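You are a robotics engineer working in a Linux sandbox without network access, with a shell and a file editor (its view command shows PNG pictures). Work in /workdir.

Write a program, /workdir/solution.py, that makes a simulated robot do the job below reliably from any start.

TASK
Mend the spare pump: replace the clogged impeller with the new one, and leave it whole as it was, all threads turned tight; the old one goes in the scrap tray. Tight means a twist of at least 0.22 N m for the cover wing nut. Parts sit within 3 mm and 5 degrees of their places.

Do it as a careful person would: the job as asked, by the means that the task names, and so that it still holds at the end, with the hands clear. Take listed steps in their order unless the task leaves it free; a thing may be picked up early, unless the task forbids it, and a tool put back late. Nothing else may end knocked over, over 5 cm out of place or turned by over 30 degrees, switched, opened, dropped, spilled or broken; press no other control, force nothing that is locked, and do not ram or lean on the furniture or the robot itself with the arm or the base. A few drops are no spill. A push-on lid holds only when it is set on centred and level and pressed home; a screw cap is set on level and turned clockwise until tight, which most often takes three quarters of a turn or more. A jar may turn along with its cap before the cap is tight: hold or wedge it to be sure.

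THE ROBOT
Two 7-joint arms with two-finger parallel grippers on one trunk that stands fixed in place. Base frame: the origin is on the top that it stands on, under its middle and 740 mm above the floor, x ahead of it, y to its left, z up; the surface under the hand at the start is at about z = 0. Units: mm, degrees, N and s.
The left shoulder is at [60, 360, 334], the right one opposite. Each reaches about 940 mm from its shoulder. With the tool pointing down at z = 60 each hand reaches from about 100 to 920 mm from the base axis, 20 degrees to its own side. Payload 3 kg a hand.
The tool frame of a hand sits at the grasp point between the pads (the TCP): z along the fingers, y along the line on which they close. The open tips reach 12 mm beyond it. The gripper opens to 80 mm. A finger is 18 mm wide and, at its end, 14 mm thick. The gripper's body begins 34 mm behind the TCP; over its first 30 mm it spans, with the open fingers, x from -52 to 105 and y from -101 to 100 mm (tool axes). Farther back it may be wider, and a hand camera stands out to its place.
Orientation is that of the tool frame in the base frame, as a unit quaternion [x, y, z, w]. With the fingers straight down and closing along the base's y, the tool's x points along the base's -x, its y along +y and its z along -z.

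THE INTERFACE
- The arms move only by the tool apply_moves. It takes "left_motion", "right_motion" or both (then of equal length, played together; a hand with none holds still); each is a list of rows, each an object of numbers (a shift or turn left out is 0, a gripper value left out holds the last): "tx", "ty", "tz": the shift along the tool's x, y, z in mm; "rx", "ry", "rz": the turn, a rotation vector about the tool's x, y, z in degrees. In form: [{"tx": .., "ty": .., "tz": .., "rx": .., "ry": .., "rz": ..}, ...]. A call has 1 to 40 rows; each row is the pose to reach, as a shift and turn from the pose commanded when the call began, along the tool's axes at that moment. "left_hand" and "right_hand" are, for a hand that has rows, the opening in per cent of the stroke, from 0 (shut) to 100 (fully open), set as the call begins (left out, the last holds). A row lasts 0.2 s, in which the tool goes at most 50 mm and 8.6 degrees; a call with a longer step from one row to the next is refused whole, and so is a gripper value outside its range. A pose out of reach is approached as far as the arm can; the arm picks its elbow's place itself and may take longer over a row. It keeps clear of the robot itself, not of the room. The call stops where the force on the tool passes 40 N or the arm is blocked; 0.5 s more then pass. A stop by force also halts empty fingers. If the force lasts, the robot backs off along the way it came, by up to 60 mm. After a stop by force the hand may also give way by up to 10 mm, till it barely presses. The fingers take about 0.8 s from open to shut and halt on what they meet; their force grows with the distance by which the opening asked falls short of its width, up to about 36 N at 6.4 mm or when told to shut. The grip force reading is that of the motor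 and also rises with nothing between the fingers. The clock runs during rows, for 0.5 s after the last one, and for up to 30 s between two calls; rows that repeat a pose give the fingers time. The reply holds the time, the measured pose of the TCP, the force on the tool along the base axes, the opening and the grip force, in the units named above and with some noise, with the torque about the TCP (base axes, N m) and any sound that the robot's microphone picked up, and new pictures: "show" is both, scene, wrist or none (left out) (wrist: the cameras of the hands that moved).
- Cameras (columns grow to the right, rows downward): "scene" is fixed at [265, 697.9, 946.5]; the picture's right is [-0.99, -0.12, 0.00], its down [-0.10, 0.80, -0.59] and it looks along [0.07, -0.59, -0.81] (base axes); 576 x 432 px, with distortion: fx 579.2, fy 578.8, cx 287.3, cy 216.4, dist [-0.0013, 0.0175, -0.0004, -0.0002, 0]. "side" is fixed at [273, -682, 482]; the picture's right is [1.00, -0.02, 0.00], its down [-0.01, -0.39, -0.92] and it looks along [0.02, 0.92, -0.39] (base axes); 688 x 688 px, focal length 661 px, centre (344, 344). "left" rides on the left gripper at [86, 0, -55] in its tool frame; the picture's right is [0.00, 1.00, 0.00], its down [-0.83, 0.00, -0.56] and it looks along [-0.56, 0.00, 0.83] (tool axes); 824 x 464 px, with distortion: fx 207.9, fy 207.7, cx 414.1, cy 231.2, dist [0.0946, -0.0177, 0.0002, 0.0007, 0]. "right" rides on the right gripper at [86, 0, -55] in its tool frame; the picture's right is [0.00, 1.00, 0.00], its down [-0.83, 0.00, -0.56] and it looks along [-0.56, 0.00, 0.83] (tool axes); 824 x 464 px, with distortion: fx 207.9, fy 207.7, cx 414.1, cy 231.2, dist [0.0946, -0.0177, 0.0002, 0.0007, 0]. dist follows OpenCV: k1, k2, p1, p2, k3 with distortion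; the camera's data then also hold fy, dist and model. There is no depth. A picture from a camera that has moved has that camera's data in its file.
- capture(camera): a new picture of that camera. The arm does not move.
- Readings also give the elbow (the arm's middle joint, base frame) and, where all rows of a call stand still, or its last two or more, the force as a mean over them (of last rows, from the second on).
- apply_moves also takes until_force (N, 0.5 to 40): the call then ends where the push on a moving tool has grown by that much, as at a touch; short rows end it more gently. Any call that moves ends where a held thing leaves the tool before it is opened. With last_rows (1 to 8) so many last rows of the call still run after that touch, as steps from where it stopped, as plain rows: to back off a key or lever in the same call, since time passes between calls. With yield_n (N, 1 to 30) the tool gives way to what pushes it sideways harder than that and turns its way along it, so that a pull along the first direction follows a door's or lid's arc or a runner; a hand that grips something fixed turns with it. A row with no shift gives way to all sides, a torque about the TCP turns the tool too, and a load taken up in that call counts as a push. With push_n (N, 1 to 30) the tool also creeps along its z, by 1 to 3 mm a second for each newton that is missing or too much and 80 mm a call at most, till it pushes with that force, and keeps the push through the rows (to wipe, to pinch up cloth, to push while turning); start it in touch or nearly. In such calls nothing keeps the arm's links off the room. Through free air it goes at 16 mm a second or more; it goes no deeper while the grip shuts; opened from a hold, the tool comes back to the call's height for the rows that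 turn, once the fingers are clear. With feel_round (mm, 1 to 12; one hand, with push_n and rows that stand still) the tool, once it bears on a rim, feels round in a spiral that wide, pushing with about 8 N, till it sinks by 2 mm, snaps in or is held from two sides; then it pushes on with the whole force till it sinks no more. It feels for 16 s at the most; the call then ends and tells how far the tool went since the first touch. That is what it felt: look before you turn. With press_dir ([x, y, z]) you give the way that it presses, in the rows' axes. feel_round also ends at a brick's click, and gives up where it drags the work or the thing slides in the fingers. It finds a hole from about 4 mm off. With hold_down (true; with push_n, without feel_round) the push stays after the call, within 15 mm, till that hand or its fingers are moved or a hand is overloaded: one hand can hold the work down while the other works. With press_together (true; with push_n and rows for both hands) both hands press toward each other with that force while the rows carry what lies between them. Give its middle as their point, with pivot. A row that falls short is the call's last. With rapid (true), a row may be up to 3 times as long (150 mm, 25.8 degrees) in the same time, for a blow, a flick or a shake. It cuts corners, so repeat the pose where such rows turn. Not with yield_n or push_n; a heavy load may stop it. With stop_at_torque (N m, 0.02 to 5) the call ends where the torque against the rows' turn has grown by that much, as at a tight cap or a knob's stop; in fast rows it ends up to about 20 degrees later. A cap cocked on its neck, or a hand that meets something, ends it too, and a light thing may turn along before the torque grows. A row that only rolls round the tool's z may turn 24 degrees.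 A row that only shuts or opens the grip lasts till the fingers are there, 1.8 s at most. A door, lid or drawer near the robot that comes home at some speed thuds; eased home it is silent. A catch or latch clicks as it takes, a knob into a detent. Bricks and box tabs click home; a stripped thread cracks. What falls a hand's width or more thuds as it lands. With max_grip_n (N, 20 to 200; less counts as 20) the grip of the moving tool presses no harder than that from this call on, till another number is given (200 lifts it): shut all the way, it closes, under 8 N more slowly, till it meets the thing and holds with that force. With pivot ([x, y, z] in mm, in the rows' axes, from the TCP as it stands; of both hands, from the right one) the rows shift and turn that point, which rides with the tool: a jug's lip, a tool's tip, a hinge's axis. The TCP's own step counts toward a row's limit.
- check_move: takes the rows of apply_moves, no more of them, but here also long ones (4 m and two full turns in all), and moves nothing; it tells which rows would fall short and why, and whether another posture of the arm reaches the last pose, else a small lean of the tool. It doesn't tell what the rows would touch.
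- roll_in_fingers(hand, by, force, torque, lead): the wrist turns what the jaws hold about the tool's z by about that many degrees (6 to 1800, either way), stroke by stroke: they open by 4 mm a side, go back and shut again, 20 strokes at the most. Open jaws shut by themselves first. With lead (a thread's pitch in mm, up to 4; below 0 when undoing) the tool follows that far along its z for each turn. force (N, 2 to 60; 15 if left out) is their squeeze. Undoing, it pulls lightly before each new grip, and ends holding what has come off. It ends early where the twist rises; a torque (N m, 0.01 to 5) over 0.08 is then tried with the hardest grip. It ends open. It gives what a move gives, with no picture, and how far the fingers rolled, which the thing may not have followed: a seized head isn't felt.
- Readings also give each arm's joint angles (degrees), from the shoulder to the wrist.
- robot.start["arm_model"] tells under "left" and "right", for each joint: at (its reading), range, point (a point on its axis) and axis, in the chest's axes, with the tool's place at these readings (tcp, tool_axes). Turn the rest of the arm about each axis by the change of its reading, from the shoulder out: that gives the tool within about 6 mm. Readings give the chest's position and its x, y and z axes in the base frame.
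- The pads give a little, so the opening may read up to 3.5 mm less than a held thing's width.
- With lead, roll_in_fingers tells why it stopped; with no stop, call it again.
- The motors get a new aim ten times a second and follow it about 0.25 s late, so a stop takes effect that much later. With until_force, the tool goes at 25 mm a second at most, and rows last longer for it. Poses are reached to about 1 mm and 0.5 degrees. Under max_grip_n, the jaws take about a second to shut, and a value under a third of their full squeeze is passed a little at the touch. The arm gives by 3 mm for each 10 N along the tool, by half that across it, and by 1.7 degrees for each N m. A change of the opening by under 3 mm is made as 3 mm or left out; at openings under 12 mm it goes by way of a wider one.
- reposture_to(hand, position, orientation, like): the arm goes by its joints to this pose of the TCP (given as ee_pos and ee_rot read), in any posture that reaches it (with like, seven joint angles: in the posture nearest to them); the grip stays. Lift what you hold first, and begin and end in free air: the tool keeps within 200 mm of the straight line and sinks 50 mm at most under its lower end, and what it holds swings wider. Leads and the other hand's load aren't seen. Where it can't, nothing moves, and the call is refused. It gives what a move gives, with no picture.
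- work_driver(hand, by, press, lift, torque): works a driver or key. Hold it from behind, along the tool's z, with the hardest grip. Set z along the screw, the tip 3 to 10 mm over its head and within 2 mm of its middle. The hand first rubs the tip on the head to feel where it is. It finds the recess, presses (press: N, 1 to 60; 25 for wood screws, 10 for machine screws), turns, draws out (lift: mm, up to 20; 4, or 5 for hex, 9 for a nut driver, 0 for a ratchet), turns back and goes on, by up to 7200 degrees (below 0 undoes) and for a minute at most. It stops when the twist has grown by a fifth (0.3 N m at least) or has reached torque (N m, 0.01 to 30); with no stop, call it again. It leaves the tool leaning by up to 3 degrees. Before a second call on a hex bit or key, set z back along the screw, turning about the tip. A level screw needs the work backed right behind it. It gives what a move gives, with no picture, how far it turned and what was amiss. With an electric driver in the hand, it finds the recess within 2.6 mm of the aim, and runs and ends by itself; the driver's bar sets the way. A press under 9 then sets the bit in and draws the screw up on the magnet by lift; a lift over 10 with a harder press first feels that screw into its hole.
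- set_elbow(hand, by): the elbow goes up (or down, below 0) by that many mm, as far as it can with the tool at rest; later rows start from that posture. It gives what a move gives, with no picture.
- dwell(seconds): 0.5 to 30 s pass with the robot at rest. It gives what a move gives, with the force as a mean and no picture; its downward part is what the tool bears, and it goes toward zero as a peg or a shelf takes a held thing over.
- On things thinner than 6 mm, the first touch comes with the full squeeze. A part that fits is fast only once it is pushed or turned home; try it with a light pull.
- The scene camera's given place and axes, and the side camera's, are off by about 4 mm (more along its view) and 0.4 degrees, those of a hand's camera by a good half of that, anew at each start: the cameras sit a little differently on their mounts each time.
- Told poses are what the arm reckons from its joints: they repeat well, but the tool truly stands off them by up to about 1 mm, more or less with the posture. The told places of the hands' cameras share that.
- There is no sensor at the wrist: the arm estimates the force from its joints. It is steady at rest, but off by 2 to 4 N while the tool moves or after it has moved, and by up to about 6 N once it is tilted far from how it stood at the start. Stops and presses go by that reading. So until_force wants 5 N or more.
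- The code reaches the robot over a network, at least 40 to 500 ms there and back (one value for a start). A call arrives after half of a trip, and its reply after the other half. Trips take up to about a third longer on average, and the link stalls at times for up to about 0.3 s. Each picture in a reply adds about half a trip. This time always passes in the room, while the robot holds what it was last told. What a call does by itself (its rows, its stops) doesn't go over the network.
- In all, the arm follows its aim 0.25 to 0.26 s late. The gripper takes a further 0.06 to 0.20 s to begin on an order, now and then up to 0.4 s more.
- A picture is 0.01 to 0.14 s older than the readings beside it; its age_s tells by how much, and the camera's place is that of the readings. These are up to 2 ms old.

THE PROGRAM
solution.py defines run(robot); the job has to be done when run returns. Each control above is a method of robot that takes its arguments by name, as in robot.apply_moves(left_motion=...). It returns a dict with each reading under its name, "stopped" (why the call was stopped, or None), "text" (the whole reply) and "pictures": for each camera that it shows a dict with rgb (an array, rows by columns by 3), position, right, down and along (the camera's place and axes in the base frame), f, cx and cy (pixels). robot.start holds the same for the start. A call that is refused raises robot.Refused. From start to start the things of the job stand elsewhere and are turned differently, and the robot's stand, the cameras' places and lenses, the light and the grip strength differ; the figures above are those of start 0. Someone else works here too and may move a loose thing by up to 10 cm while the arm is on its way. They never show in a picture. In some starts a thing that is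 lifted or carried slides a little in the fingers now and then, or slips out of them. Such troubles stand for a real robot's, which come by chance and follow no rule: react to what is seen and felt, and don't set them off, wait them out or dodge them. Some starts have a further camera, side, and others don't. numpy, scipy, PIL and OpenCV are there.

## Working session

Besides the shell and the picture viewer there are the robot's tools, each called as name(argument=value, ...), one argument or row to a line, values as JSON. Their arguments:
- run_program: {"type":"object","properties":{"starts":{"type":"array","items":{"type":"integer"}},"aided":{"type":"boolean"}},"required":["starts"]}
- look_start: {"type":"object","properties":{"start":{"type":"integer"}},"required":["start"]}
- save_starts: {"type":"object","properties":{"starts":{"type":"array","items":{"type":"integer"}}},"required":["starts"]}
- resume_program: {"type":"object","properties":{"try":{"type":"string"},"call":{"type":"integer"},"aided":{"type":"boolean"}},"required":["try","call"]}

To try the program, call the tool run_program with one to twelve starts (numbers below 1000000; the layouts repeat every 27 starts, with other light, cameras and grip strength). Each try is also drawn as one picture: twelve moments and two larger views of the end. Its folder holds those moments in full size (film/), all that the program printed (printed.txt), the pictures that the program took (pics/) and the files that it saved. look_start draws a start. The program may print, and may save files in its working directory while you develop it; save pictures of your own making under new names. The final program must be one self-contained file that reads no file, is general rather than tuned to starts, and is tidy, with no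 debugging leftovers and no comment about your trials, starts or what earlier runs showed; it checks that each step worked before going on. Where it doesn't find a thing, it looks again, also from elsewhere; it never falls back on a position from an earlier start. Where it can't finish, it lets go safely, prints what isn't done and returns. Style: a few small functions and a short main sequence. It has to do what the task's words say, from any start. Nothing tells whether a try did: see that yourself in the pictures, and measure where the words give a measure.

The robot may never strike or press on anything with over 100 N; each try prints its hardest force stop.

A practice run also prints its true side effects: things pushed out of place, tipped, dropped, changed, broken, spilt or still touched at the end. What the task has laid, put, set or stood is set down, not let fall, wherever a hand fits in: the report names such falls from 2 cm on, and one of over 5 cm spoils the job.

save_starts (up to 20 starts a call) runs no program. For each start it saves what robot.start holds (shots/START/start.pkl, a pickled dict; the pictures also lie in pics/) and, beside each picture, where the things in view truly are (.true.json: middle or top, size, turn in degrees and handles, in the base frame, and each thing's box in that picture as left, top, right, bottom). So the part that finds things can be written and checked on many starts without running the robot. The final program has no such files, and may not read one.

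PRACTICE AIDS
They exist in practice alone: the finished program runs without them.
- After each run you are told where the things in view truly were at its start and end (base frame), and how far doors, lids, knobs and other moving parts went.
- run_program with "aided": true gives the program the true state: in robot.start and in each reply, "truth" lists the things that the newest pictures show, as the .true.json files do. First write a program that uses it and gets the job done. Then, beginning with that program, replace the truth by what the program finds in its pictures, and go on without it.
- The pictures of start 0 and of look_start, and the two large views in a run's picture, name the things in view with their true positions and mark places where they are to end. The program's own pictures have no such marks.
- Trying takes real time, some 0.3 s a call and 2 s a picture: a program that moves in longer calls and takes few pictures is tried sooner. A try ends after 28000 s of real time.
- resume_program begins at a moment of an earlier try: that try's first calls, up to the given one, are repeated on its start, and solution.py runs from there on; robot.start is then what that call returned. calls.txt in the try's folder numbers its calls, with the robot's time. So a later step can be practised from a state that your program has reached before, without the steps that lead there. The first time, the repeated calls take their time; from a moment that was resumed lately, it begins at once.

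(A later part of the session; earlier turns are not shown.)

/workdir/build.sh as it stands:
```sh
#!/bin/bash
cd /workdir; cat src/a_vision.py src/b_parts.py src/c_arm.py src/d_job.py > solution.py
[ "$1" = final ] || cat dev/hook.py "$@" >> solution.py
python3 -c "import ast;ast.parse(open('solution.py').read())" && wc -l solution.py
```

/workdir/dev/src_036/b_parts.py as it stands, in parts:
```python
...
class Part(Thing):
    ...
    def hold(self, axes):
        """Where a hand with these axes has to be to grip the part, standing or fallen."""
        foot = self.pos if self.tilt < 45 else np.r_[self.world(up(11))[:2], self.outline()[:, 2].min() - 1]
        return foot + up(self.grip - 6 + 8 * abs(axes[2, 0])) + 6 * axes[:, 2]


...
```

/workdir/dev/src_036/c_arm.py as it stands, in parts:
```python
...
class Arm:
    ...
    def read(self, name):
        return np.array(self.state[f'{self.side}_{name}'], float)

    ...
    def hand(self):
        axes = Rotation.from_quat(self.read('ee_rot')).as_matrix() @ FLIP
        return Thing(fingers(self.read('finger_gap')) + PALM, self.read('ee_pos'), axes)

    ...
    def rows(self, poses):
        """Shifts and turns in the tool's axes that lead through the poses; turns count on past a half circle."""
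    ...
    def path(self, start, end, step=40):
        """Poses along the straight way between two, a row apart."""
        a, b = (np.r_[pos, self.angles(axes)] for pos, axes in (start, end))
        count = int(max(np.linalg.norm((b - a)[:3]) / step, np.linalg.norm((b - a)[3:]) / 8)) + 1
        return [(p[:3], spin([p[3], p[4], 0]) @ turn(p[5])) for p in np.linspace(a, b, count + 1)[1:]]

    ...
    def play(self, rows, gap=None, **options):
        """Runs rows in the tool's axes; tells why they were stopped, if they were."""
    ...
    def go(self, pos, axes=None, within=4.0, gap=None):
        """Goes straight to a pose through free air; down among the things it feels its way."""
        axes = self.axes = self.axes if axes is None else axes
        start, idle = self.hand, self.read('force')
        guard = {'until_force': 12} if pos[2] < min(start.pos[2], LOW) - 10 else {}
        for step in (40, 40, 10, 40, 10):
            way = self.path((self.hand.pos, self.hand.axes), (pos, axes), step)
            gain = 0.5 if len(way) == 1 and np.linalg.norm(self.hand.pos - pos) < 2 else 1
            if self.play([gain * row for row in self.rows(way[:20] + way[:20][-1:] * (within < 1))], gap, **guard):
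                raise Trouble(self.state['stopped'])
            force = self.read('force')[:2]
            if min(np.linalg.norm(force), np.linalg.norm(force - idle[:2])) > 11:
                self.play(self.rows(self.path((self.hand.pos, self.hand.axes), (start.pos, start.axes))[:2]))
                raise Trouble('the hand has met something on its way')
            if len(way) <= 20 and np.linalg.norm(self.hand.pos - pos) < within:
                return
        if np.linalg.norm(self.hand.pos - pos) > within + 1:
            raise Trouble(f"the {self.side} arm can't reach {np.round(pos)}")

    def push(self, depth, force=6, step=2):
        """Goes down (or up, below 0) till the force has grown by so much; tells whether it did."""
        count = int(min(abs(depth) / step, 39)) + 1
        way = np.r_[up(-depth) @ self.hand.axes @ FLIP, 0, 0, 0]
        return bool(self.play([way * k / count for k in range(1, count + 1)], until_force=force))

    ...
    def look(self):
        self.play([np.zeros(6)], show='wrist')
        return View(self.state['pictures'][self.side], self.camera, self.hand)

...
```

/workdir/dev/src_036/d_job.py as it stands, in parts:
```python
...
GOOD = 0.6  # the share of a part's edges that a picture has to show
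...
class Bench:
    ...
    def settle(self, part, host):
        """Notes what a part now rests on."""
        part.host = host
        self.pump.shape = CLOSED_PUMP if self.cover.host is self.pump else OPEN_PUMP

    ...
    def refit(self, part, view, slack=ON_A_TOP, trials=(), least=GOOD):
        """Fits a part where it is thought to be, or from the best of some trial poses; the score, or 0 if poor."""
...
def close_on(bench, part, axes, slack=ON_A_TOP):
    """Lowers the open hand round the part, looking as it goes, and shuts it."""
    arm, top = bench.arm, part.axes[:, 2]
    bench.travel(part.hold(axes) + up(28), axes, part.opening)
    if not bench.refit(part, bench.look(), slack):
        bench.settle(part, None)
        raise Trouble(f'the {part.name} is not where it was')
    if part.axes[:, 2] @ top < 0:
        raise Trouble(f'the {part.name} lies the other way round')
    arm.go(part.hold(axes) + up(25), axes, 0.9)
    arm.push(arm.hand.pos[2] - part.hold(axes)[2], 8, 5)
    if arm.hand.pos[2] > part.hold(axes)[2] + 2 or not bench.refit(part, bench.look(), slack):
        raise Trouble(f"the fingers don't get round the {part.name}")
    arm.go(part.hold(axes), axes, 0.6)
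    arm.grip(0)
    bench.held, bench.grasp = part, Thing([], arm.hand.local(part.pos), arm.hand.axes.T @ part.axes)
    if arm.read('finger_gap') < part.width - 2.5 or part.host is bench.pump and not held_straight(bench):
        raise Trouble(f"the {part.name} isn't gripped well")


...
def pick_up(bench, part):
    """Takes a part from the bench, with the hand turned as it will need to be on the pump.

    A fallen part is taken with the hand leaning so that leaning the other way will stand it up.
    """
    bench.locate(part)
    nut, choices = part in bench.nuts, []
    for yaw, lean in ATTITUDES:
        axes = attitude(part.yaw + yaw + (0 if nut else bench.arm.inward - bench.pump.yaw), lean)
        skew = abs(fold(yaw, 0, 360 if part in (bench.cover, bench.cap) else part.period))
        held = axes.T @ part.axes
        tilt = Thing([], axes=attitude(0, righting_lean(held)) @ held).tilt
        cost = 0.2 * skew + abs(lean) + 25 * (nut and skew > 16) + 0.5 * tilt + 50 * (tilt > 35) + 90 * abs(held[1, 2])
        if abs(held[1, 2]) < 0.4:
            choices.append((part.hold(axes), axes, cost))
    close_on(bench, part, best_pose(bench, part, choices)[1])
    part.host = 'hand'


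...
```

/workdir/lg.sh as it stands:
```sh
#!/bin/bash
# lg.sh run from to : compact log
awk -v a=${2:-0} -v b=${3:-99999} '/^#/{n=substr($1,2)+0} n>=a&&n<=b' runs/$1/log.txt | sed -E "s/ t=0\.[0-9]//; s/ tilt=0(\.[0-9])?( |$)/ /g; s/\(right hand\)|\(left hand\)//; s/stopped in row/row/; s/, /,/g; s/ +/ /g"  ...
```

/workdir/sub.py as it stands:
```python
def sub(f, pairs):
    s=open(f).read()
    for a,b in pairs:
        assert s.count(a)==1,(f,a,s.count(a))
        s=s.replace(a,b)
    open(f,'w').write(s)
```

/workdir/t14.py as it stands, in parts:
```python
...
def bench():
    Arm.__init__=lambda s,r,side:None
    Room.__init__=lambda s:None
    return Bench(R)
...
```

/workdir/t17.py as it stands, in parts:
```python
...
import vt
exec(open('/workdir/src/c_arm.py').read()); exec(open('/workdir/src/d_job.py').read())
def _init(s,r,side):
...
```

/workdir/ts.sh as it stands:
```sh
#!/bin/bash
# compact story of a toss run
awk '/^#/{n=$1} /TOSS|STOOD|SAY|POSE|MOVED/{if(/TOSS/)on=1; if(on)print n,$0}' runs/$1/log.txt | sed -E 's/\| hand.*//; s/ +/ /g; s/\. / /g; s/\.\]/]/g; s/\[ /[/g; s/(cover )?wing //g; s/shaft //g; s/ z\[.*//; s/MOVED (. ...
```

run_program(
  starts=[142,143,144,146,159,160],
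  aided=true,
)

```text
start 142: the program ran to its end; ended at 1508 s after 1316 calls; force stops 0; side effects: none; picture: runs/037_start142/film.png
truly, at the start (base frame, mm): new impeller middle [119.0, -11.0, 15.0], turned -34.0 degrees; pump cover middle [195.0, 200.0, 106.0], turned -90.0 degrees; shaft cap middle [195.0, 200.0, 105.0], turned -90.0 degrees; cover wing nut middle [195.0, 268.0, 105.0], turned -90.0 degrees; cover wing nut middle [195.0, 132.0, 105.0], turned -90.0 degrees; scrap top [272.0, 10.0, 4.0], turned -96.0 degrees; pump leaflet middle [557.0, 267.0, 133.0], turned -79.0 degrees; spare pump body middle [208.0, 200.0, 53.0], turned -90.0 degrees
truly, at the end (base frame, mm): new impeller middle [119.0, -11.0, 15.0], turned -34.0 degrees; pump cover middle [441.0, -221.0, 26.0], turned -89.0 degrees; shaft cap middle [473.0, -297.0, 10.0], turned -71.0 degrees; cover wing nut middle [449.0, -439.0, 8.0], turned 144.0 degrees; cover wing nut middle [480.0, -119.0, 11.0], turned -89.0 degrees; clogged impeller middle [195.0, 200.0, 81.0], turned -90.0 degrees; scrap top [272.0, 10.0, 4.0], turned -96.0 degrees
Trouble: the shaft cap lies the other way round
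Trouble: the shaft cap can't be taken straight
Trouble: the wing nut is not where it was
Trouble: the wing nut is not where it was
Trouble: the wing nut is not where it was
Trouble: the wing nut is not where it was
Trouble: the wing nut is not where it was
Trouble: the wing nut is not where it was
Trouble: the wing nut is not where it was
Trouble: the wing nut is not where it was
GAVE UP wing nut
Trouble: the shaft cap lies the other way round
Trouble: the fingers don't get round the shaft cap
Trouble: the fingers don't get round the shaft cap
Trouble: the fingers don't get round the shaft cap
Trouble: the fingers don't get round the shaft cap
Trouble: the fingers don't get round the shaft cap
Trouble: the fingers don't get round the shaft cap
Trouble: the fingers don't get round the shaft cap
Trouble: the fingers don't get round the shaft cap
GAVE UP shaft cap

start 143: the program ran to its end; ended at 2355 s after 2561 calls; force stops 3, the hardest at 40 N; side effects: sp nut0 on the floor; picture: runs/037_start143/film.png
truly, at the start (base frame, mm): new impeller middle [237.0, 45.0, 15.0], turned 10.0 degrees; pump cover middle [295.0, 200.0, 106.0], turned -90.0 degrees; shaft cap middle [295.0, 200.0, 105.0], turned -90.0 degrees; cover wing nut middle [295.0, 268.0, 105.0], turned -90.0 degrees; cover wing nut middle [295.0, 132.0, 105.0], turned -90.0 degrees; scrap top [403.0, -17.0, 4.0], turned -86.0 degrees; pump leaflet middle [604.0, 201.0, 133.0], turned -91.0 degrees; scrap tray middle [403.0, -17.0, 14.0], turned -86.0 degrees; spare pump body middle [308.0, 200.0, 53.0], turned -90.0 degrees
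truly, at the end (base frame, mm): 
Trouble: the shaft cap lies the other way round
Trouble: stopped in row 3 (right hand): the arm was blocked (arm near the robot's body); the commanded pose is now the measured one
Trouble: the wing nut can't be taken straight
Trouble: the wing nut is nowhere to be seen
Trouble: stopped in row 4 (right hand): the force on the tool changed by as much as was asked; the commanded pose now lies on the row's line, as far along as the tool got
Trouble: stopped in row 3 (right hand): the force on the tool changed by as much as was asked; the commanded pose now lies on the row's line, as far along as the tool got
Trouble: stopped in row 4 (right hand): the force on the tool changed by as much as was asked; the commanded pose now lies on the row's line, as far along as the tool got
Trouble: stopped in row 4 (right hand): the force on the tool changed by as much as was asked; the commanded pose now lies on the row's line, as far along as the tool got
Trouble: stopped in row 4 (right hand): the force on the tool passed its limit at 40 N (the readings are from after the stop); the commanded pose is now the measured one
Trouble: stopped in row 3 (right hand): the force on the tool changed by as much as was asked; the commanded pose now lies on the row's line, as far along as the tool got
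Trouble: stopped in row 3 (right hand): the force on the tool changed by as much as was asked; the commanded pose now lies on the row's line, as far along as the tool got
GAVE UP wing nut
Trouble: the shaft cap can't be taken straight
Trouble: the shaft cap can't be taken straight
Trouble: the shaft cap can't be taken straight
Trouble: the shaft cap can't be taken straight
Trouble: the shaft cap can't be taken straight
Trouble: the shaft cap can't be taken straight
Trouble: the shaft cap can't be taken straight
Trouble: the shaft cap can't be taken straight
GAVE UP shaft cap

start 144: the program ran to its end; ended at 1310 s after 1114 calls; force stops 0; side effects: none; picture: runs/037_start144/film.png
truly, at the start (base frame, mm): new impeller middle [114.0, -15.0, 15.0], turned 76.0 degrees; pump cover middle [245.0, 150.0, 106.0], turned -90.0 degrees; shaft cap middle [245.0, 150.0, 105.0], turned -90.0 degrees; cover wing nut middle [245.0, 218.0, 105.0], turned -90.0 degrees; cover wing nut middle [245.0, 82.0, 105.0], turned -90.0 degrees; scrap top [382.0, -68.0, 4.0], turned -70.0 degrees; pump leaflet middle [518.0, 257.0, 133.0], turned -87.0 degrees; scrap tray middle [382.0, -68.0, 14.0], turned -70.0 degrees; spare pump body middle [258.0, 150.0, 53.0], turned -90.0 degrees
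truly, at the end (base frame, mm): new impeller middle [114.0, -15.0, 15.0], turned 76.0 degrees; pump cover middle [561.0, -100.0, 26.0], turned -90.0 degrees; shaft cap middle [713.0, -233.0, 10.0], turned 33.0 degrees; cover wing nut middle [461.0, -301.0, 11.0], turned -90.0 degrees; cover wing nut middle [239.0, -59.0, 11.0], turned -149.0 degrees; clogged impeller middle [245.0, 150.0, 81.0], turned -90.0 degrees; scrap top [382.0, -68.0, 4.0], turned -70.0 degrees; scrap tray middle [382.0, -68.0, 14.0], turned -70.0 degrees; penlight middle [190.0, -210.0, 11.0], turned 1.0 degrees
Trouble: the shaft cap is nowhere to be seen
Trouble: the shaft cap is nowhere to be seen
Trouble: the shaft cap is not where it was
Trouble: the shaft cap is not where it was
Trouble: the shaft cap is not where it was
Trouble: the shaft cap is not where it was
Trouble: the shaft cap is not where it was
Trouble: the shaft cap is not where it was
GAVE UP shaft cap
Trouble: the right arm can't reach [ 354. -293.   43.]

start 146: the program ran to its end; ended at 1388 s after 1371 calls; force stops 2, the hardest at 42 N; side effects: none; picture: runs/037_start146/film.png
truly, at the start (base frame, mm): new impeller middle [213.0, -11.0, 15.0], turned 138.0 degrees; pump cover middle [245.0, 150.0, 106.0], turned -90.0 degrees; shaft cap middle [245.0, 150.0, 105.0], turned -90.0 degrees; cover wing nut middle [245.0, 218.0, 105.0], turned -90.0 degrees; cover wing nut middle [245.0, 82.0, 105.0], turned -90.0 degrees; scrap top [393.0, -92.0, 4.0], turned -83.0 degrees; pump leaflet middle [591.0, 74.0, 133.0], turned -88.0 degrees; scrap tray middle [393.0, -92.0, 14.0], turned -83.0 degrees
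truly, at the end (base frame, mm): new impeller middle [157.0, -39.0, 15.0], turned 137.0 degrees; pump cover middle [521.0, -260.0, 26.0], turned -90.0 degrees; shaft cap middle [349.0, -190.0, 10.0], turned 80.0 degrees; cover wing nut middle [321.0, 19.0, 11.0], turned 107.0 degrees; cover wing nut middle [280.0, -60.0, 11.0], turned -30.0 degrees; clogged impeller middle [245.0, 150.0, 81.0], turned -90.0 degrees; scrap top [385.0, -96.0, 4.0], turned -87.0 degrees; spare pump body middle [258.0, 150.0, 53.0], turned -90.0 degrees; scrap tray middle [385.0, -96.0, 14.0], turned -87.0 degrees; pump leaflet middle [591.0, 74.0, 133.0], turned -88.0 degrees; penlight middle [190.0, -210.0, 11.0], turned 1.0 degrees; grease tub middle [30.0, -170.0, 35.0], turned -86.0 degrees
Trouble: the wing nut can't be taken straight
Trouble: the right arm can't reach [ 343. -189.   43.]
Trouble: the right arm can't reach [ 343. -189.   43.]
Trouble: stopped in row 2 (right hand): the force on the tool passed its limit at 42 N (the readings are from after the stop); the commanded pose is now the measured one
Trouble: the fingers don't get round the shaft cap
Trouble: the right arm can't reach [ 343. -189.   43.]
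Trouble: the fingers don't get round the shaft cap
Trouble: stopped in row 2 (right hand): the force on the tool passed its limit at 40 N (the readings are from after the stop); the commanded pose is now the measured one
Trouble: the fingers don't get round the shaft cap
GAVE UP shaft cap
Trouble: the wing nut can't be taken straight

start 159: the program ran to its end; ended at 1177 s after 1207 calls; force stops 0; side effects: none; picture: runs/037_start159/film.png
truly, at the start (base frame, mm): new impeller middle [112.0, 3.0, 15.0], turned -72.0 degrees; pump cover middle [245.0, 150.0, 106.0], turned -90.0 degrees; shaft cap middle [245.0, 150.0, 105.0], turned -90.0 degrees; cover wing nut middle [245.0, 218.0, 105.0], turned -90.0 degrees; cover wing nut middle [245.0, 82.0, 105.0], turned -90.0 degrees; clogged impeller middle [245.0, 150.0, 81.0], turned -90.0 degrees; scrap top [441.0, -77.0, 4.0], turned -120.0 degrees; pump leaflet middle [505.0, 270.0, 133.0], turned -100.0 degrees; scrap tray middle [441.0, -77.0, 14.0], turned -120.0 degrees; spare pump body middle [258.0, 150.0, 53.0], turned -90.0 degrees
truly, at the end (base frame, mm): new impeller middle [112.0, 3.0, 15.0], turned -72.0 degrees; pump cover middle [580.0, -139.0, 26.0], turned -90.0 degrees; shaft cap middle [279.0, -20.0, 8.0], turned -7.0 degrees; cover wing nut middle [364.0, -45.0, 7.0], turned 115.0 degrees; cover wing nut middle [220.0, -40.0, 11.0], turned -59.0 degrees; clogged impeller middle [245.0, 150.0, 81.0], turned -90.0 degrees; scrap top [441.0, -83.0, 4.0], turned -119.0 degrees; spare pump body middle [258.0, 150.0, 53.0], turned -90.0 degrees; scrap tray middle [441.0, -83.0, 14.0], turned -119.0 degrees; penlight middle [190.0, -210.0, 11.0], turned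 1.0 degrees; grease tub middle [30.0, -170.0, 35.0], turned -86.0 degrees; pump leaflet middle [505.0, 270.0, 133.0], turned -100.0 degrees
Trouble: the shaft cap lies the other way round
Trouble: stopped in row 6 (right hand): the force on the tool changed by as much as was asked; the commanded pose now lies on the row's line, as far along as the tool got
Trouble: stopped in row 6 (right hand): the force on the tool changed by as much as was asked; the commanded pose now lies on the row's line, as far along as the tool got
Trouble: the right arm can't reach [365. -46.  38.]
Trouble: the right arm can't reach [365. -45.  38.]
Trouble: the right arm can't reach [364. -45.  38.]
Trouble: the wing nut is not where it was
Trouble: the fingers don't get round the wing nut
Trouble: the right arm can't reach [364. -45.  38.]
GAVE UP wing nut
Trouble: a part slipped out of the fingers
Trouble: the shaft cap lies the other way round
Trouble: a part slipped out of the fingers

start 160: the program ran to its end; ended at 2075 s after 2212 calls; force stops 0; side effects: none; picture: runs/037_start160/film.png
truly, at the start (base frame, mm): new impeller middle [239.0, -28.0, 15.0], turned -1.0 degrees; pump cover middle [295.0, -200.0, 106.0], turned -90.0 degrees; shaft cap middle [295.0, -200.0, 105.0], turned -90.0 degrees; cover wing nut middle [295.0, -132.0, 105.0], turned -90.0 degrees; cover wing nut middle [295.0, -268.0, 105.0], turned -90.0 degrees; scrap top [484.0, -371.0, 4.0], turned -88.0 degrees; pump leaflet middle [670.0, -173.0, 133.0], turned -88.0 degrees; scrap tray middle [484.0, -371.0, 14.0], turned -88.0 degrees; penlight middle [240.0, -560.0, 11.0], turned 1.0 degrees; spare pump body middle [309.0, -200.0, 53.0], turned -90.0 degrees
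truly, at the end (base frame, mm): new impeller middle [239.0, -28.0, 15.0], turned -1.0 degrees; pump cover middle [421.0, 100.0, 26.0], turned -90.0 degrees; shaft cap middle [392.0, -85.0, 10.0], turned 118.0 degrees; cover wing nut middle [501.0, 199.0, 11.0], turned -106.0 degrees; cover wing nut middle [320.0, 40.0, 11.0], turned 90.0 degrees; clogged impeller middle [295.0, -200.0, 81.0], turned -90.0 degrees; scrap top [484.0, -371.0, 4.0], turned -88.0 degrees
Trouble: a part slipped out of the fingers
Trouble: a part slipped out of the fingers
Trouble: the shaft cap can't be taken straight
Trouble: the shaft cap can't be taken straight
Trouble: the shaft cap can't be taken straight
Trouble: the shaft cap can't be taken straight
Trouble: the shaft cap can't be taken straight
Trouble: the shaft cap lies the other way round
Trouble: a part slipped out of the fingers
Trouble: the shaft cap lies the other way round
GAVE UP shaft cap
```

```bash
cd /workdir && for s in 142 146 159; do echo "== $s"; ./ts.sh 037_start$s | grep -v "^#[0-9]* -> " | cut -c1-80 | head -44; done
```

```text
== 142
#222 TOSS cap at [500 -320 0]
#228 POSE cap clear=6 yaw=-100 tilt=22 at [535.3 -338.7 14.8]
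#233 !! cap lies the other way round
#239 POSE cap clear=28 yaw=-100 tilt=0 at [533.7 -347.1 12.2]
#251 POSE cap clear=7 yaw=60 tilt=22 at [404.2 -31.6 15.5]
#270 POSE cap clear=12 yaw=-119 tilt=0 at [406.1 -28.7 12.2]
#281 POSE cap clear=10 yaw=120 tilt=42 at [543.9 -325.9 16.7]
#298 POSE cap clear=6 yaw=143 tilt=22 at [550 -334.8 14.8]
#307 POSE cap clear=14 yaw=30 tilt=42 at [376.6 -18.1 18.9]
#317 !! cap can't be taken straight
#322 POSE cap clear=13 yaw=35 tilt=0 at [380.4 -12.4 13.2]
#331 POSE cap clear=23 yaw=30 tilt=0 at [419.3 -59.7 13.2]
#341 STOOD cap
#345 POSE nut clear=19 yaw=-75 tilt=0 at [400.1 -119.7 13.5]
#363 TOSS nut at [460 -360 0]
#394 POSE nut clear=4 yaw=69 tilt=42 at [451.1 -434.2 16.3]
#398 !! nut is not where it was
#441 POSE nut clear=5 yaw=69 tilt=32 at [450.6 -434.7 15.8]
#445 !! nut is not where it was
#472 POSE nut clear=3 yaw=68 tilt=32 at [450.6 -435.1 15.8]
#476 !! nut is not where it was
#484 POSE nut clear=-14 yaw=-130 tilt=0 at [449.9 -438.2 12.5]
#488 !! nut is not where it was
#496 POSE nut clear=-14 yaw=39 tilt=0 at [449.2 -439.5 12.5]
#500 !! nut is not where it was
#508 POSE nut clear=4 yaw=68 tilt=32 at [450.5 -434.8 15.8]
#512 !! nut is not where it was
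#520 POSE nut clear=-14 yaw=-127 tilt=0 at [449.5 -437.8 12.5]
#524 !! nut is not where it was
#532 POSE nut clear=-14 yaw=37 tilt=0 at [449.8 -438 12.5]
#536 !! nut is not where it was
#536 SAY GAVE UP nut
#542 POSE cap clear=22 yaw=27 tilt=0 at [419.4 -59.8 13.2]
#560 TOSS cap at [420 -80 0]
#566 POSE cap clear=-3 yaw=132 tilt=0 at [366.9 -205.5 12.2]
#570 !! cap lies the other way round
#575 POSE cap clear=1 yaw=131 tilt=42 at [360.1 -197.7 16 ]
#585 POSE cap clear=12 yaw=60 tilt=22 at [400.8 -59.1 21 ]
#599 POSE cap clear=17 yaw=52 tilt=0 at [401.5 -60 13.2]
#608 POSE cap clear=25 yaw=90 tilt=0 at [360 -120.4 13.5]
#618 STOOD cap
#621 POSE cap clear=22 yaw=83 tilt=0 at [360.5 -120.5 13.2]
#637 TOSS cap at [520 -380 0]
#643 POSE cap clear=-9 yaw=-162 tilt=22 at [478.4 -295.6 14.8]
== 146
#248 TOSS nut at [420 -300 0]
#254 POSE nut clear=9 yaw=51 tilt=0 at [517.1 -367 12.5]
#263 POSE nut clear=11 yaw=150 tilt=42 at [444.6 -342.6 16.5]
#280 POSE nut clear=2 yaw=136 tilt=22 at [461.4 -357.8 15.1]
#290 POSE nut clear=14 yaw=120 tilt=42 at [403.7 -281.1 18.9]
#307 POSE nut clear=10 yaw=141 tilt=0 at [410.6 -298 12.5]
#316 POSE nut clear=11 yaw=150 tilt=42 at [444.4 -342.6 16.4]
#330 !! nut can't be taken straight
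#335 POSE nut clear=4 yaw=127 tilt=22 at [462.9 -346.7 15.1]
#347 POSE nut clear=14 yaw=120 tilt=42 at [402.9 -278.2 18.9]
#365 POSE nut clear=19 yaw=14 tilt=0 at [398.9 -277.1 13.5]
#376 POSE nut clear=16 yaw=90 tilt=0 at [320.3 20 13.8]
#386 STOOD nut
#390 POSE cap clear=17 yaw=93 tilt=0 at [359.6 279.9 13.2]
#405 TOSS cap at [440 -340 0]
#421 POSE cap clear=-7 yaw=-9 tilt=22 at [343 -188.9 14.8]
#428 !! right arm can't reach [343 -189 43]
#433 POSE cap clear=-7 yaw=-9 tilt=22 at [342.8 -188.8 14.8]
#440 !! right arm can't reach [343 -189 43]
#445 POSE cap clear=1 yaw=157 tilt=0 at [345.1 -189 12.2]
#453 SAY Trouble: stopped in row 2 (right hand): the force on the tool passed it
#458 POSE cap clear=-8 yaw=171 tilt=42 at [341.2 -188.7 16 ]
#464 !! fingers don't get round the cap
#470 POSE cap clear=-8 yaw=-8 tilt=22 at [342.9 -188.9 14.8]
#477 !! right arm can't reach [343 -189 43]
#482 POSE cap clear=-7 yaw=-8 tilt=22 at [347.3 -189.5 14.8]
#489 !! fingers don't get round the cap
#494 POSE cap clear=1 yaw=157 tilt=0 at [345.1 -189 12.2]
#502 SAY Trouble: stopped in row 2 (right hand): the force on the tool passed it
#507 POSE cap clear=-8 yaw=171 tilt=42 at [341.3 -188.3 16 ]
#513 !! fingers don't get round the cap
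#513 SAY GAVE UP cap
#520 POSE nut clear=15 yaw=90 tilt=0 at [319.8 22 13.5]
#535 TOSS nut at [440 -360 0]
#541 POSE nut clear=8 yaw=-75 tilt=12 at [383.1 -455.7 14 ]
#551 POSE nut clear=8 yaw=90 tilt=22 at [457.1 -352.3 17.1]
#569 POSE nut clear=32 yaw=66 tilt=0 at [456.5 -361.8 13.5]
#578 POSE nut clear=16 yaw=90 tilt=0 at [319.5 20.1 13.9]
#589 STOOD nut
#592 POSE nut clear=18 yaw=102 tilt=0 at [319 19.7 13.5]
#607 TOSS nut at [440 -360 0]
#613 POSE nut clear=16 yaw=88 tilt=22 at [504.5 -436.6 15.1]
#625 POSE nut clear=10 yaw=90 tilt=42 at [439.7 -406 15 ]
#656 POSE nut clear=29 yaw=-107 tilt=0 at [440.4 -413.5 12.5]
== 159
#207 TOSS cap at [380 -200 0]
#213 POSE cap clear=-0 yaw=30 tilt=22 at [515 -279.8 14.8]
#217 !! cap lies the other way round
#222 POSE cap clear=1 yaw=-154 tilt=22 at [524.6 -274.8 14.8]
#232 POSE cap clear=14 yaw=90 tilt=42 at [440.8 -281.8 18.8]
#246 POSE cap clear=18 yaw=-94 tilt=0 at [442.8 -283.1 13.2]
#258 POSE cap clear=17 yaw=90 tilt=0 at [260.1 0.2 13.5]
#269 STOOD cap
#273 POSE nut clear=20 yaw=120 tilt=0 at [279.9 -60.1 13.5]
#289 TOSS nut at [480 -300 0]
#295 POSE nut clear=42 yaw=-78 tilt=0 at [473 -395.5 12.5]
#306 POSE nut clear=13 yaw=150 tilt=42 at [345.8 -43 21.1]
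#326 POSE nut clear=-19 yaw=-19 tilt=22 at [298.9 124.2 15.1]
#330 SAY Trouble: stopped in row 6 (right hand): the force on the tool changed b
#336 POSE nut clear=-21 yaw=149 tilt=22 at [293.8 127.3 15.1]
#339 SAY Trouble: stopped in row 6 (right hand): the force on the tool changed b
#359 POSE nut clear=-4 yaw=24 tilt=0 at [364.9 -45.4 12.5]
#368 !! right arm can't reach [365 -46 38]
#374 POSE nut clear=-4 yaw=24 tilt=0 at [365.1 -45 12.5]
#383 !! right arm can't reach [365 -45 38]
#389 POSE nut clear=-9 yaw=-156 tilt=0 at [365.2 -45.2 12.5]
#398 !! right arm can't reach [364 -45 38]
#404 POSE nut clear=-4 yaw=26 tilt=0 at [364.9 -45 12.5]
#408 !! nut is not where it was
#417 POSE nut clear=-9 yaw=-156 tilt=42 at [361.4 -46.7 16.3]
#427 !! fingers don't get round the nut
#433 POSE nut clear=-9 yaw=-154 tilt=0 at [364.9 -44.9 12.5]
#442 !! right arm can't reach [364 -45 38]
#442 SAY GAVE UP nut
#449 POSE cap clear=16 yaw=91 tilt=0 at [259.8 1.2 13.2]
#465 TOSS cap at [500 -340 0]
#482 POSE cap clear=6 yaw=-164 tilt=22 at [327.8 -232.1 14.8]
#494 POSE cap clear=13 yaw=90 tilt=42 at [460.6 -281.9 18.3]
#499 SAY Trouble: a part slipped out of the fingers
#508 POSE cap clear=6 yaw=-172 tilt=22 at [425.7 -222.6 14.8]
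#518 POSE cap clear=14 yaw=90 tilt=42 at [460.1 -282.1 18.7]
#534 POSE cap clear=46 yaw=87 tilt=0 at [458 -280.3 13.2]
#546 POSE cap clear=17 yaw=60 tilt=0 at [279.5 -40.5 13 ]
#556 STOOD cap
#560 POSE cap clear=17 yaw=57 tilt=0 at [280.1 -39.9 13.2]
#577 TOSS cap at [420 -340 0]
#583 POSE cap clear=3 yaw=154 tilt=22 at [475.1 -209.2 14.8]
#587 !! cap lies the other way round
#592 POSE cap clear=6 yaw=-27 tilt=22 at [464.8 -205.9 14.8]
```

```bash
cd /workdir && W=150 ./lg.sh 037_start146 421 428; W=150 ./lg.sh 037_start146 445 453;  echo; W=150 ./lg.sh 037_start142 390 398; echo; W=150 ./lg.sh 037_start159 359 368
```

```text
#421 826.0 inspect>look>look p=[356.0,-190.3,189.8] y=90.2 F=[-1.3,1.1,0.5] Mz=-0.14 gap=39.8 
 FIT shaft cap q=0.97 n=0 at [ 356.1 -190.9 10.3] yaw=-98.7 tilt=90.0 err=[ 7.1 -0.9 13.3] eyaw=0 tilt=90 !!
 POSE shaft cap clear=-7 yaw=-9 tilt=22 at [ 343. -188.9 14.8]
#423 829.9 close_on>travel>go p=[343.2,-188.2,180.0] y=-8.9 t=21.7 F=[-1.9,0.5,-0.7] Mz=0.08 gap=48.0 
#424 833.6 close_on>travel>go p=[343.0,-188.8,112.5] y=-8.8 t=21.7 F=[-0.5,0.9,0.5] Mz=-0.06 gap=48.0 ['right hand out of reach,approached as far as t
#425 834.9 close_on>travel>go p=[343.1,-188.7,111.3] y=-8.9 t=21.7 F=[-1.1,0.9,-0.1] Mz=-0.03 gap=48.0 ['right hand out of reach,approached as far as 
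#426 835.9 close_on>travel>go p=[343.0,-189.0,110.4] y=-8.8 t=21.7 F=[-0.5,1.4,0.1] Mz=-0.06 gap=48.0 ['right hand out of reach,approached as far as t
#427 837.0 close_on>travel>go p=[343.2,-189.0,109.2] y=-8.9 t=21.7 F=[-1.5,1.5,-0.4] Mz=-0.01 gap=48.0 ['right hand out of reach,approached as far as 
#428 838.0 close_on>travel>go p=[343.2,-188.6,108.4] y=-8.6 t=21.4 F=[-3.1,1.2,-0.1] Mz=0.03 gap=48.0 ['right hand out of reach,approached as far as t
 SAY Trouble: the right arm can't reach [ 343. -189. 43.]
#445 863.4 inspect>look>look p=[356.3,-190.8,190.1] y=90.0 F=[0.0,2.9,-0.1] Mz=0.0 gap=48.0 
 FIT shaft cap q=0.98 n=0 at [ 356. -190.5 10.3] yaw=-97.9 tilt=90.0 err=[ 7. -0.5 13.3] eyaw=0 tilt=90 !!
 POSE shaft cap clear=1 yaw=157 at [ 345.1 -189. 12.2]
#447 866.5 close_on>travel>go p=[345.2,-188.9,179.3] y=157.2 F=[0.6,0.0,-0.6] Mz=-0.01 gap=48.0 
#448 872.9 close_on>travel>go p=[345.2,-189.5,41.0] y=157.0 F=[0.1,-0.4,0.9] Mz=-0.08 gap=48.0 
#449 873.9 close_on>look>look p=[345.1,-189.5,41.1] y=157.0 F=[-0.1,-0.2,0.9] Mz=-0.07 gap=48.0 
 FIT shaft cap q=0.93 n=0 at [ 356.2 -191.2 10.3] yaw=-99.6 tilt=90.0 err=[ 7.2 -1.2 13.3] eyaw=0 tilt=90 !!
#450 875.2 pick_up>close_on>go p=[344.9,-189.0,40.1] y=157.0 F=[-1.7,-2.5,11.8] Mz=-0.09 gap=47.6 
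#451 876.3 pick_up>close_on>go p=[345.1,-189.0,39.9] y=157.2 F=[-5.1,-2.6,22.9] Mz=0.0 gap=47.2 
#452 877.5 pick_up>close_on>go p=[345.3,-188.9,39.7] y=157.2 F=[-6.7,-3.8,29.5] Mz=0.03 gap=47.2 
#453 878.6 pick_up>close_on>go p=[345.6,-188.9,40.0] y=157.2 F=[-0.4,0.0,2.6] Mz=-0.06 gap=47.6 ['stops so far: 1,the hardest at 42 N','row 2 : the fo
 SAY Trouble: row 2 : the force on the tool passed its limit at 42 N (the readings are from after the stop); the commanded pose is now the measured on

#390 798.5 inspect>travel>go p=[442.3,-435.7,190.5] y=90.2 F=[-0.4,1.6,1.9] Mz=0.0 gap=27.7 
#391 799.6 inspect>look>look p=[442.3,-435.3,190.7] y=90.2 F=[-0.5,1.5,1.9] Mz=0.0 gap=27.7 
 FIT wing nut q=0.52 POOR n=20 at [ 460. -360. 0.] yaw=89.6 err=[11. 79. 9.] eyaw=-54 tilt=110 !!
 FIT wing nut q=0.76 n=96 at [ 455.4 -430.1 12.5] yaw=142.0 tilt=119.0 err=[ 6.4 8.9 21.5] eyaw=-2 tilt=110 !!
#393 804.1 inspect>travel>go p=[454.8,-429.9,190.3] y=90.2 F=[-1.5,1.0,0.9] Mz=0.01 gap=27.7 
#394 805.2 inspect>look>look p=[454.7,-430.1,190.4] y=90.2 F=[-1.5,1.0,1.0] Mz=0.01 gap=27.7 
 FIT wing nut q=0.71 POOR n=0 at [ 455.4 -430.1 12.5] yaw=142.0 tilt=119.0 err=[ 6.4 8.9 21.5] eyaw=-2 tilt=110 !!
 FIT wing nut q=0.71 n=21 at [ 455.3 -430.2 12.5] yaw=143.6 tilt=119.0 err=[ 6.3 8.8 21.5] eyaw=-0 tilt=110 !!
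 FIT wing nut q=0.71 POOR n=97 at [ 455.3 -430.2 12.5] yaw=143.6 tilt=119.0 err=[ 6.3 8.8 21.5] eyaw=-0 tilt=110 !!
 POSE wing nut clear=4 yaw=69 tilt=42 at [ 451.1 -434.2 16.3]
#396 811.1 close_on>travel>go p=[451.6,-435.2,180.0] y=68.1 t=41.8 F=[-0.2,2.4,4.1] Mz=-0.04 gap=47.9 
#397 817.5 close_on>travel>go p=[450.7,-433.0,43.8] y=68.9 t=41.8 F=[-0.9,2.2,0.7] Mz=-0.02 gap=47.9 
#398 818.6 close_on>look>look p=[450.7,-433.0,43.9] y=68.9 t=41.8 F=[-0.9,2.2,0.7] Mz=-0.02 gap=47.9 
 FIT wing nut q=0.59 POOR n=0 at [ 455.3 -430.2 12.5] yaw=143.6 tilt=119.0 err=[ 6.3 8.8 21.5] eyaw=-0 tilt=110 !!
 SAY Trouble: the wing nut is not where it was

#359 674.3 inspect>look>look p=[370.4,-47.8,190.3] y=90.0 F=[-0.7,0.0,2.5] Mz=-0.08 gap=48.2 
 FIT wing nut q=0.47 POOR n=0 at [281.3 131.5 8.4] yaw=-105.9 tilt=90.0 err=[ 61.3 171.5 8.4] eyaw=-47 !!
 FIT wing nut q=0.52 POOR n=21 at [281.3 131.5 8.4] yaw=-105.9 tilt=90.0 err=[ 61.3 171.5 8.4] eyaw=-47 !!
 FIT wing nut q=0.80 n=97 at [373.6 -41.5 12.5] yaw=-65.8 tilt=119.0 err=[ 9.6 3.5 18.5] eyaw=-1 tilt=119 !!
 POSE wing nut clear=-4 yaw=24 at [364.9 -45.4 12.5]
#361 680.3 close_on>travel>go p=[365.2,-44.9,179.7] y=23.9 F=[2.2,1.6,3.0] Mz=0.08 gap=48.2 
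#362 686.5 close_on>travel>go p=[364.9,-44.8,40.3] y=24.1 F=[-0.4,0.2,2.4] Mz=0.21 gap=48.2 
#363 687.3 close_on>look>look p=[364.8,-44.8,40.3] y=24.1 F=[-0.3,-0.1,2.4] Mz=0.2 gap=48.2 
 FIT wing nut q=0.65 n=0 at [373.5 -41.4 12.5] yaw=-64.5 tilt=119.0 err=[ 9.5 3.6 18.5] eyaw=0 tilt=119 !!
#364 688.4 pick_up>close_on>go p=[364.8,-44.8,40.1] y=24.1 F=[-0.1,1.2,7.0] Mz=0.2 gap=47.9 
#365 689.5 pick_up>close_on>go p=[364.8,-44.8,39.8] y=24.1 F=[-0.3,0.8,14.3] Mz=0.2 gap=47.9 
#366 690.5 pick_up>close_on>go p=[364.9,-44.9,39.8] y=24.1 F=[-3.9,1.0,21.9] Mz=0.16 gap=47.9 
#367 691.5 pick_up>close_on>go p=[365.0,-45.2,39.9] y=24.2 F=[-4.2,2.7,27.0] Mz=0.17 gap=47.5 
#368 692.5 pick_up>close_on>go p=[365.0,-45.0,39.9] y=24.1 F=[-4.0,0.2,35.6] Mz=0.17 gap=47.9 
 SAY Trouble: the right arm can't reach [365. -46. 38.]
```

```bash
cd /workdir && ./ts.sh 037_start160 | grep -n "" | sed -n '/can.t be taken/,$p' | cut -c1-100 | head -30; echo; ./ts.sh 037_start143 | sed -n '/GAVE UP/,$p' | cut -c1-100 | head -30
```

```text
64:#646 !! cap can't be taken straight
65:#651 POSE cap clear=25 yaw=-95 tilt=12 at [444.4 306.1 13.7]
66:#660 POSE cap clear=11 yaw=-120 tilt=42 at [381.2 -17.9 18 ]
67:#663 -> cap [384 -15 175] y-65 t126
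68:#668 -> cap [390 2 8] y-69 t180
69:#677 POSE cap clear=7 yaw=-133 tilt=12 at [391.5 2.6 13.7]
70:#688 POSE cap clear=12 yaw=-90 tilt=42 at [440.2 282 17.2]
71:#691 -> cap [442 287 176] y-16 t126
72:#696 -> cap [445 302 8] y-42 t180
73:#705 POSE cap clear=25 yaw=-86 tilt=12 at [445.8 303.3 13.7]
74:#713 POSE cap clear=11 yaw=-120 tilt=42 at [381.3 -18.2 17.4]
75:#716 -> cap [382 -13 177] y-62 t126
76:#721 -> cap [388 -6 8] y-76 t180
77:#727 !! cap can't be taken straight
78:#732 POSE cap clear=22 yaw=-148 tilt=0 at [388.6 -6.5 12.2]
79:#741 POSE cap clear=11 yaw=-90 tilt=42 at [440.4 282 16.3]
80:#744 -> cap [439 285 178] y-12 t138
81:#749 -> cap [445 293 8] y-23 t180
82:#758 POSE cap clear=25 yaw=-49 tilt=12 at [444.4 293.3 13.7]
83:#769 POSE cap clear=11 yaw=-120 tilt=42 at [380.9 -18.1 17.8]
84:#772 -> cap [385 -14 177] y-85 t123
85:#777 -> cap [371 -19 10] y-25 t90
86:#786 POSE cap clear=5 yaw=-101 tilt=42 at [369.4 -26.3 16 ]
87:#795 -> cap [371 -19 10] y-11 t90
88:#795 POSE cap clear=12 yaw=-150 tilt=22 at [397.8 -78.5 21 ]
89:#798 -> cap [396 -80 170] y-75 t155
90:#810 !! cap can't be taken straight
91:#815 POSE cap clear=25 yaw=-137 tilt=0 at [400.9 -72.8 12.2]
92:#824 -> cap [401 -73 8] y-73 t180
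93:#824 POSE cap clear=5 yaw=-90 tilt=42 at [359.9 -17.5 16.2]

#731 SAY GAVE UP nut
#737 POSE cap clear=14 yaw=129 tilt=0 at [379.9 -140 13.2]
#753 -> cap [426 -260 178] y-130 t73
#755 -> cap [344 -269 8] y-58 t180
#757 TOSS cap at [420 -260 0]
#763 POSE cap clear=46 yaw=162 tilt=0 at [343.6 -269.4 12.2]
#776 POSE cap clear=11 yaw=90 tilt=42 at [459.6 -302.5 16.2]
#779 -> cap [461 -304 178] y-139 t138
#784 -> cap [458 -319 8] y-135 t180
#793 POSE cap clear=44 yaw=83 tilt=0 at [458 -319.3 12.2]
#802 POSE cap clear=11 yaw=120 tilt=42 at [400.7 -201.7 15.8]
#805 -> cap [403 -203 177] y-107 t138
#810 -> cap [411 -212 8] y-86 t180
#819 POSE cap clear=28 yaw=67 tilt=0 at [410.9 -212.9 12.2]
#829 POSE cap clear=6 yaw=90 tilt=22 at [380.3 -139.4 14.9]
#832 -> cap [380 -136 176] y-62 t158
#843 !! cap can't be taken straight
#848 POSE cap clear=13 yaw=125 tilt=12 at [380.8 -134.1 13.7]
#857 -> cap [380 -133 8] y-66 t180
#857 POSE cap clear=13 yaw=90 tilt=42 at [460.1 -302.1 17.7]
#860 -> cap [462 -306 176] y-109 t126
#865 -> cap [462 -320 8] y-97 t180
#874 POSE cap clear=42 yaw=85 tilt=0 at [462 -320.4 12.2]
#882 POSE cap clear=6 yaw=60 tilt=22 at [400.7 -159.2 15.2]
#885 -> cap [402 -158 176] y-122 t158
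#890 -> cap [400 -154 8] y-120 t180
#896 POSE cap clear=16 yaw=51 tilt=0 at [399.9 -155 12.2]
#905 POSE cap clear=7 yaw=90 tilt=22 at [459.9 -278.6 15.9]
#908 -> cap [460 -276 176] y-81 t158
#919 !! cap can't be taken straight
```

```bash
cd /workdir && python3 - <<'E'
from sub import sub
sub('src/d_job.py', [("""        cost = 0.2 * skew + abs(lean) + 25 * (nut and skew > 16) + 0.5 * tilt + 50 * (tilt > 35) + 90 * abs(held[1, 2])
        if abs(held[1, 2]) < 0.4:
""", """        cost = 0.2 * skew + abs(lean) + 25 * (nut and skew > 16) + 3 * tilt + 90 * abs(held[1, 2])
        if abs(held[1, 2]) < 0.4:
"""),
("""    if not bench.refit(part, bench.look(), slack):
        bench.settle(part, None)
""", """    least = GOOD if part.tilt < 45 else 0.5
    if not bench.refit(part, bench.look(), slack, least=least):
        bench.settle(part, None)
"""),
("""part.hold(axes)[2] + 2 or not bench.refit(part, bench.look(), slack):""", """part.hold(axes)[2] + 2 or not bench.refit(part, bench.look(), slack, least=least):""")])
sub('src/c_arm.py', [("""            force = self.read('force')[:2]
            if min(np.linalg.norm(force), np.linalg.norm(force - idle[:2])) > 11:
                self.play(self.rows(self.path((self.hand.pos, self.hand.axes), (start.pos, start.axes))[:2]))
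""", """            force = self.read('force')
            if min(max(np.linalg.norm(push[:2]), push[2]) for push in (force, force - idle)) > 11:
                self.play(self.rows(self.path((self.hand.pos, self.hand.axes), (start.pos, start.axes))[:2]))
""")])
E
awk 'length>120' src/*.py
# how large is the upward force after free moves in the natural runs?
cat runs/036_start*/log.txt runs/031_start*/log.txt | grep -E '^#[0-9]+ [0-9.]+ \S*>go ' | sed -E 's/.*F=\[[^,]*,[^,]*, *([-0-9.]+)\].*/\1/' | sort -n | awk '{a[NR]=$1} END{print NR, a[1], a[int(NR*0.01)], a[int(NR*0.99)], a[NR-3], a[NR-2], a[NR-1], a[NR]}'
```

```text
5528 -5.9 -4.1 2.5 3.6 3.7 3.7 3.7
```

```bash
cd /workdir && cp -r src dev/src_038 && ./build.sh final && cp solution.py dev/solution_038.py && grep -nE "open\(|pickle|truth|log\(|start [0-9]" solution.py
```

```text
1228 solution.py
207:        red, light, blue = np.moveaxis(np.log((self.image + 0.02) / (self.camera.wood + 0.02)), -1, 0)
```

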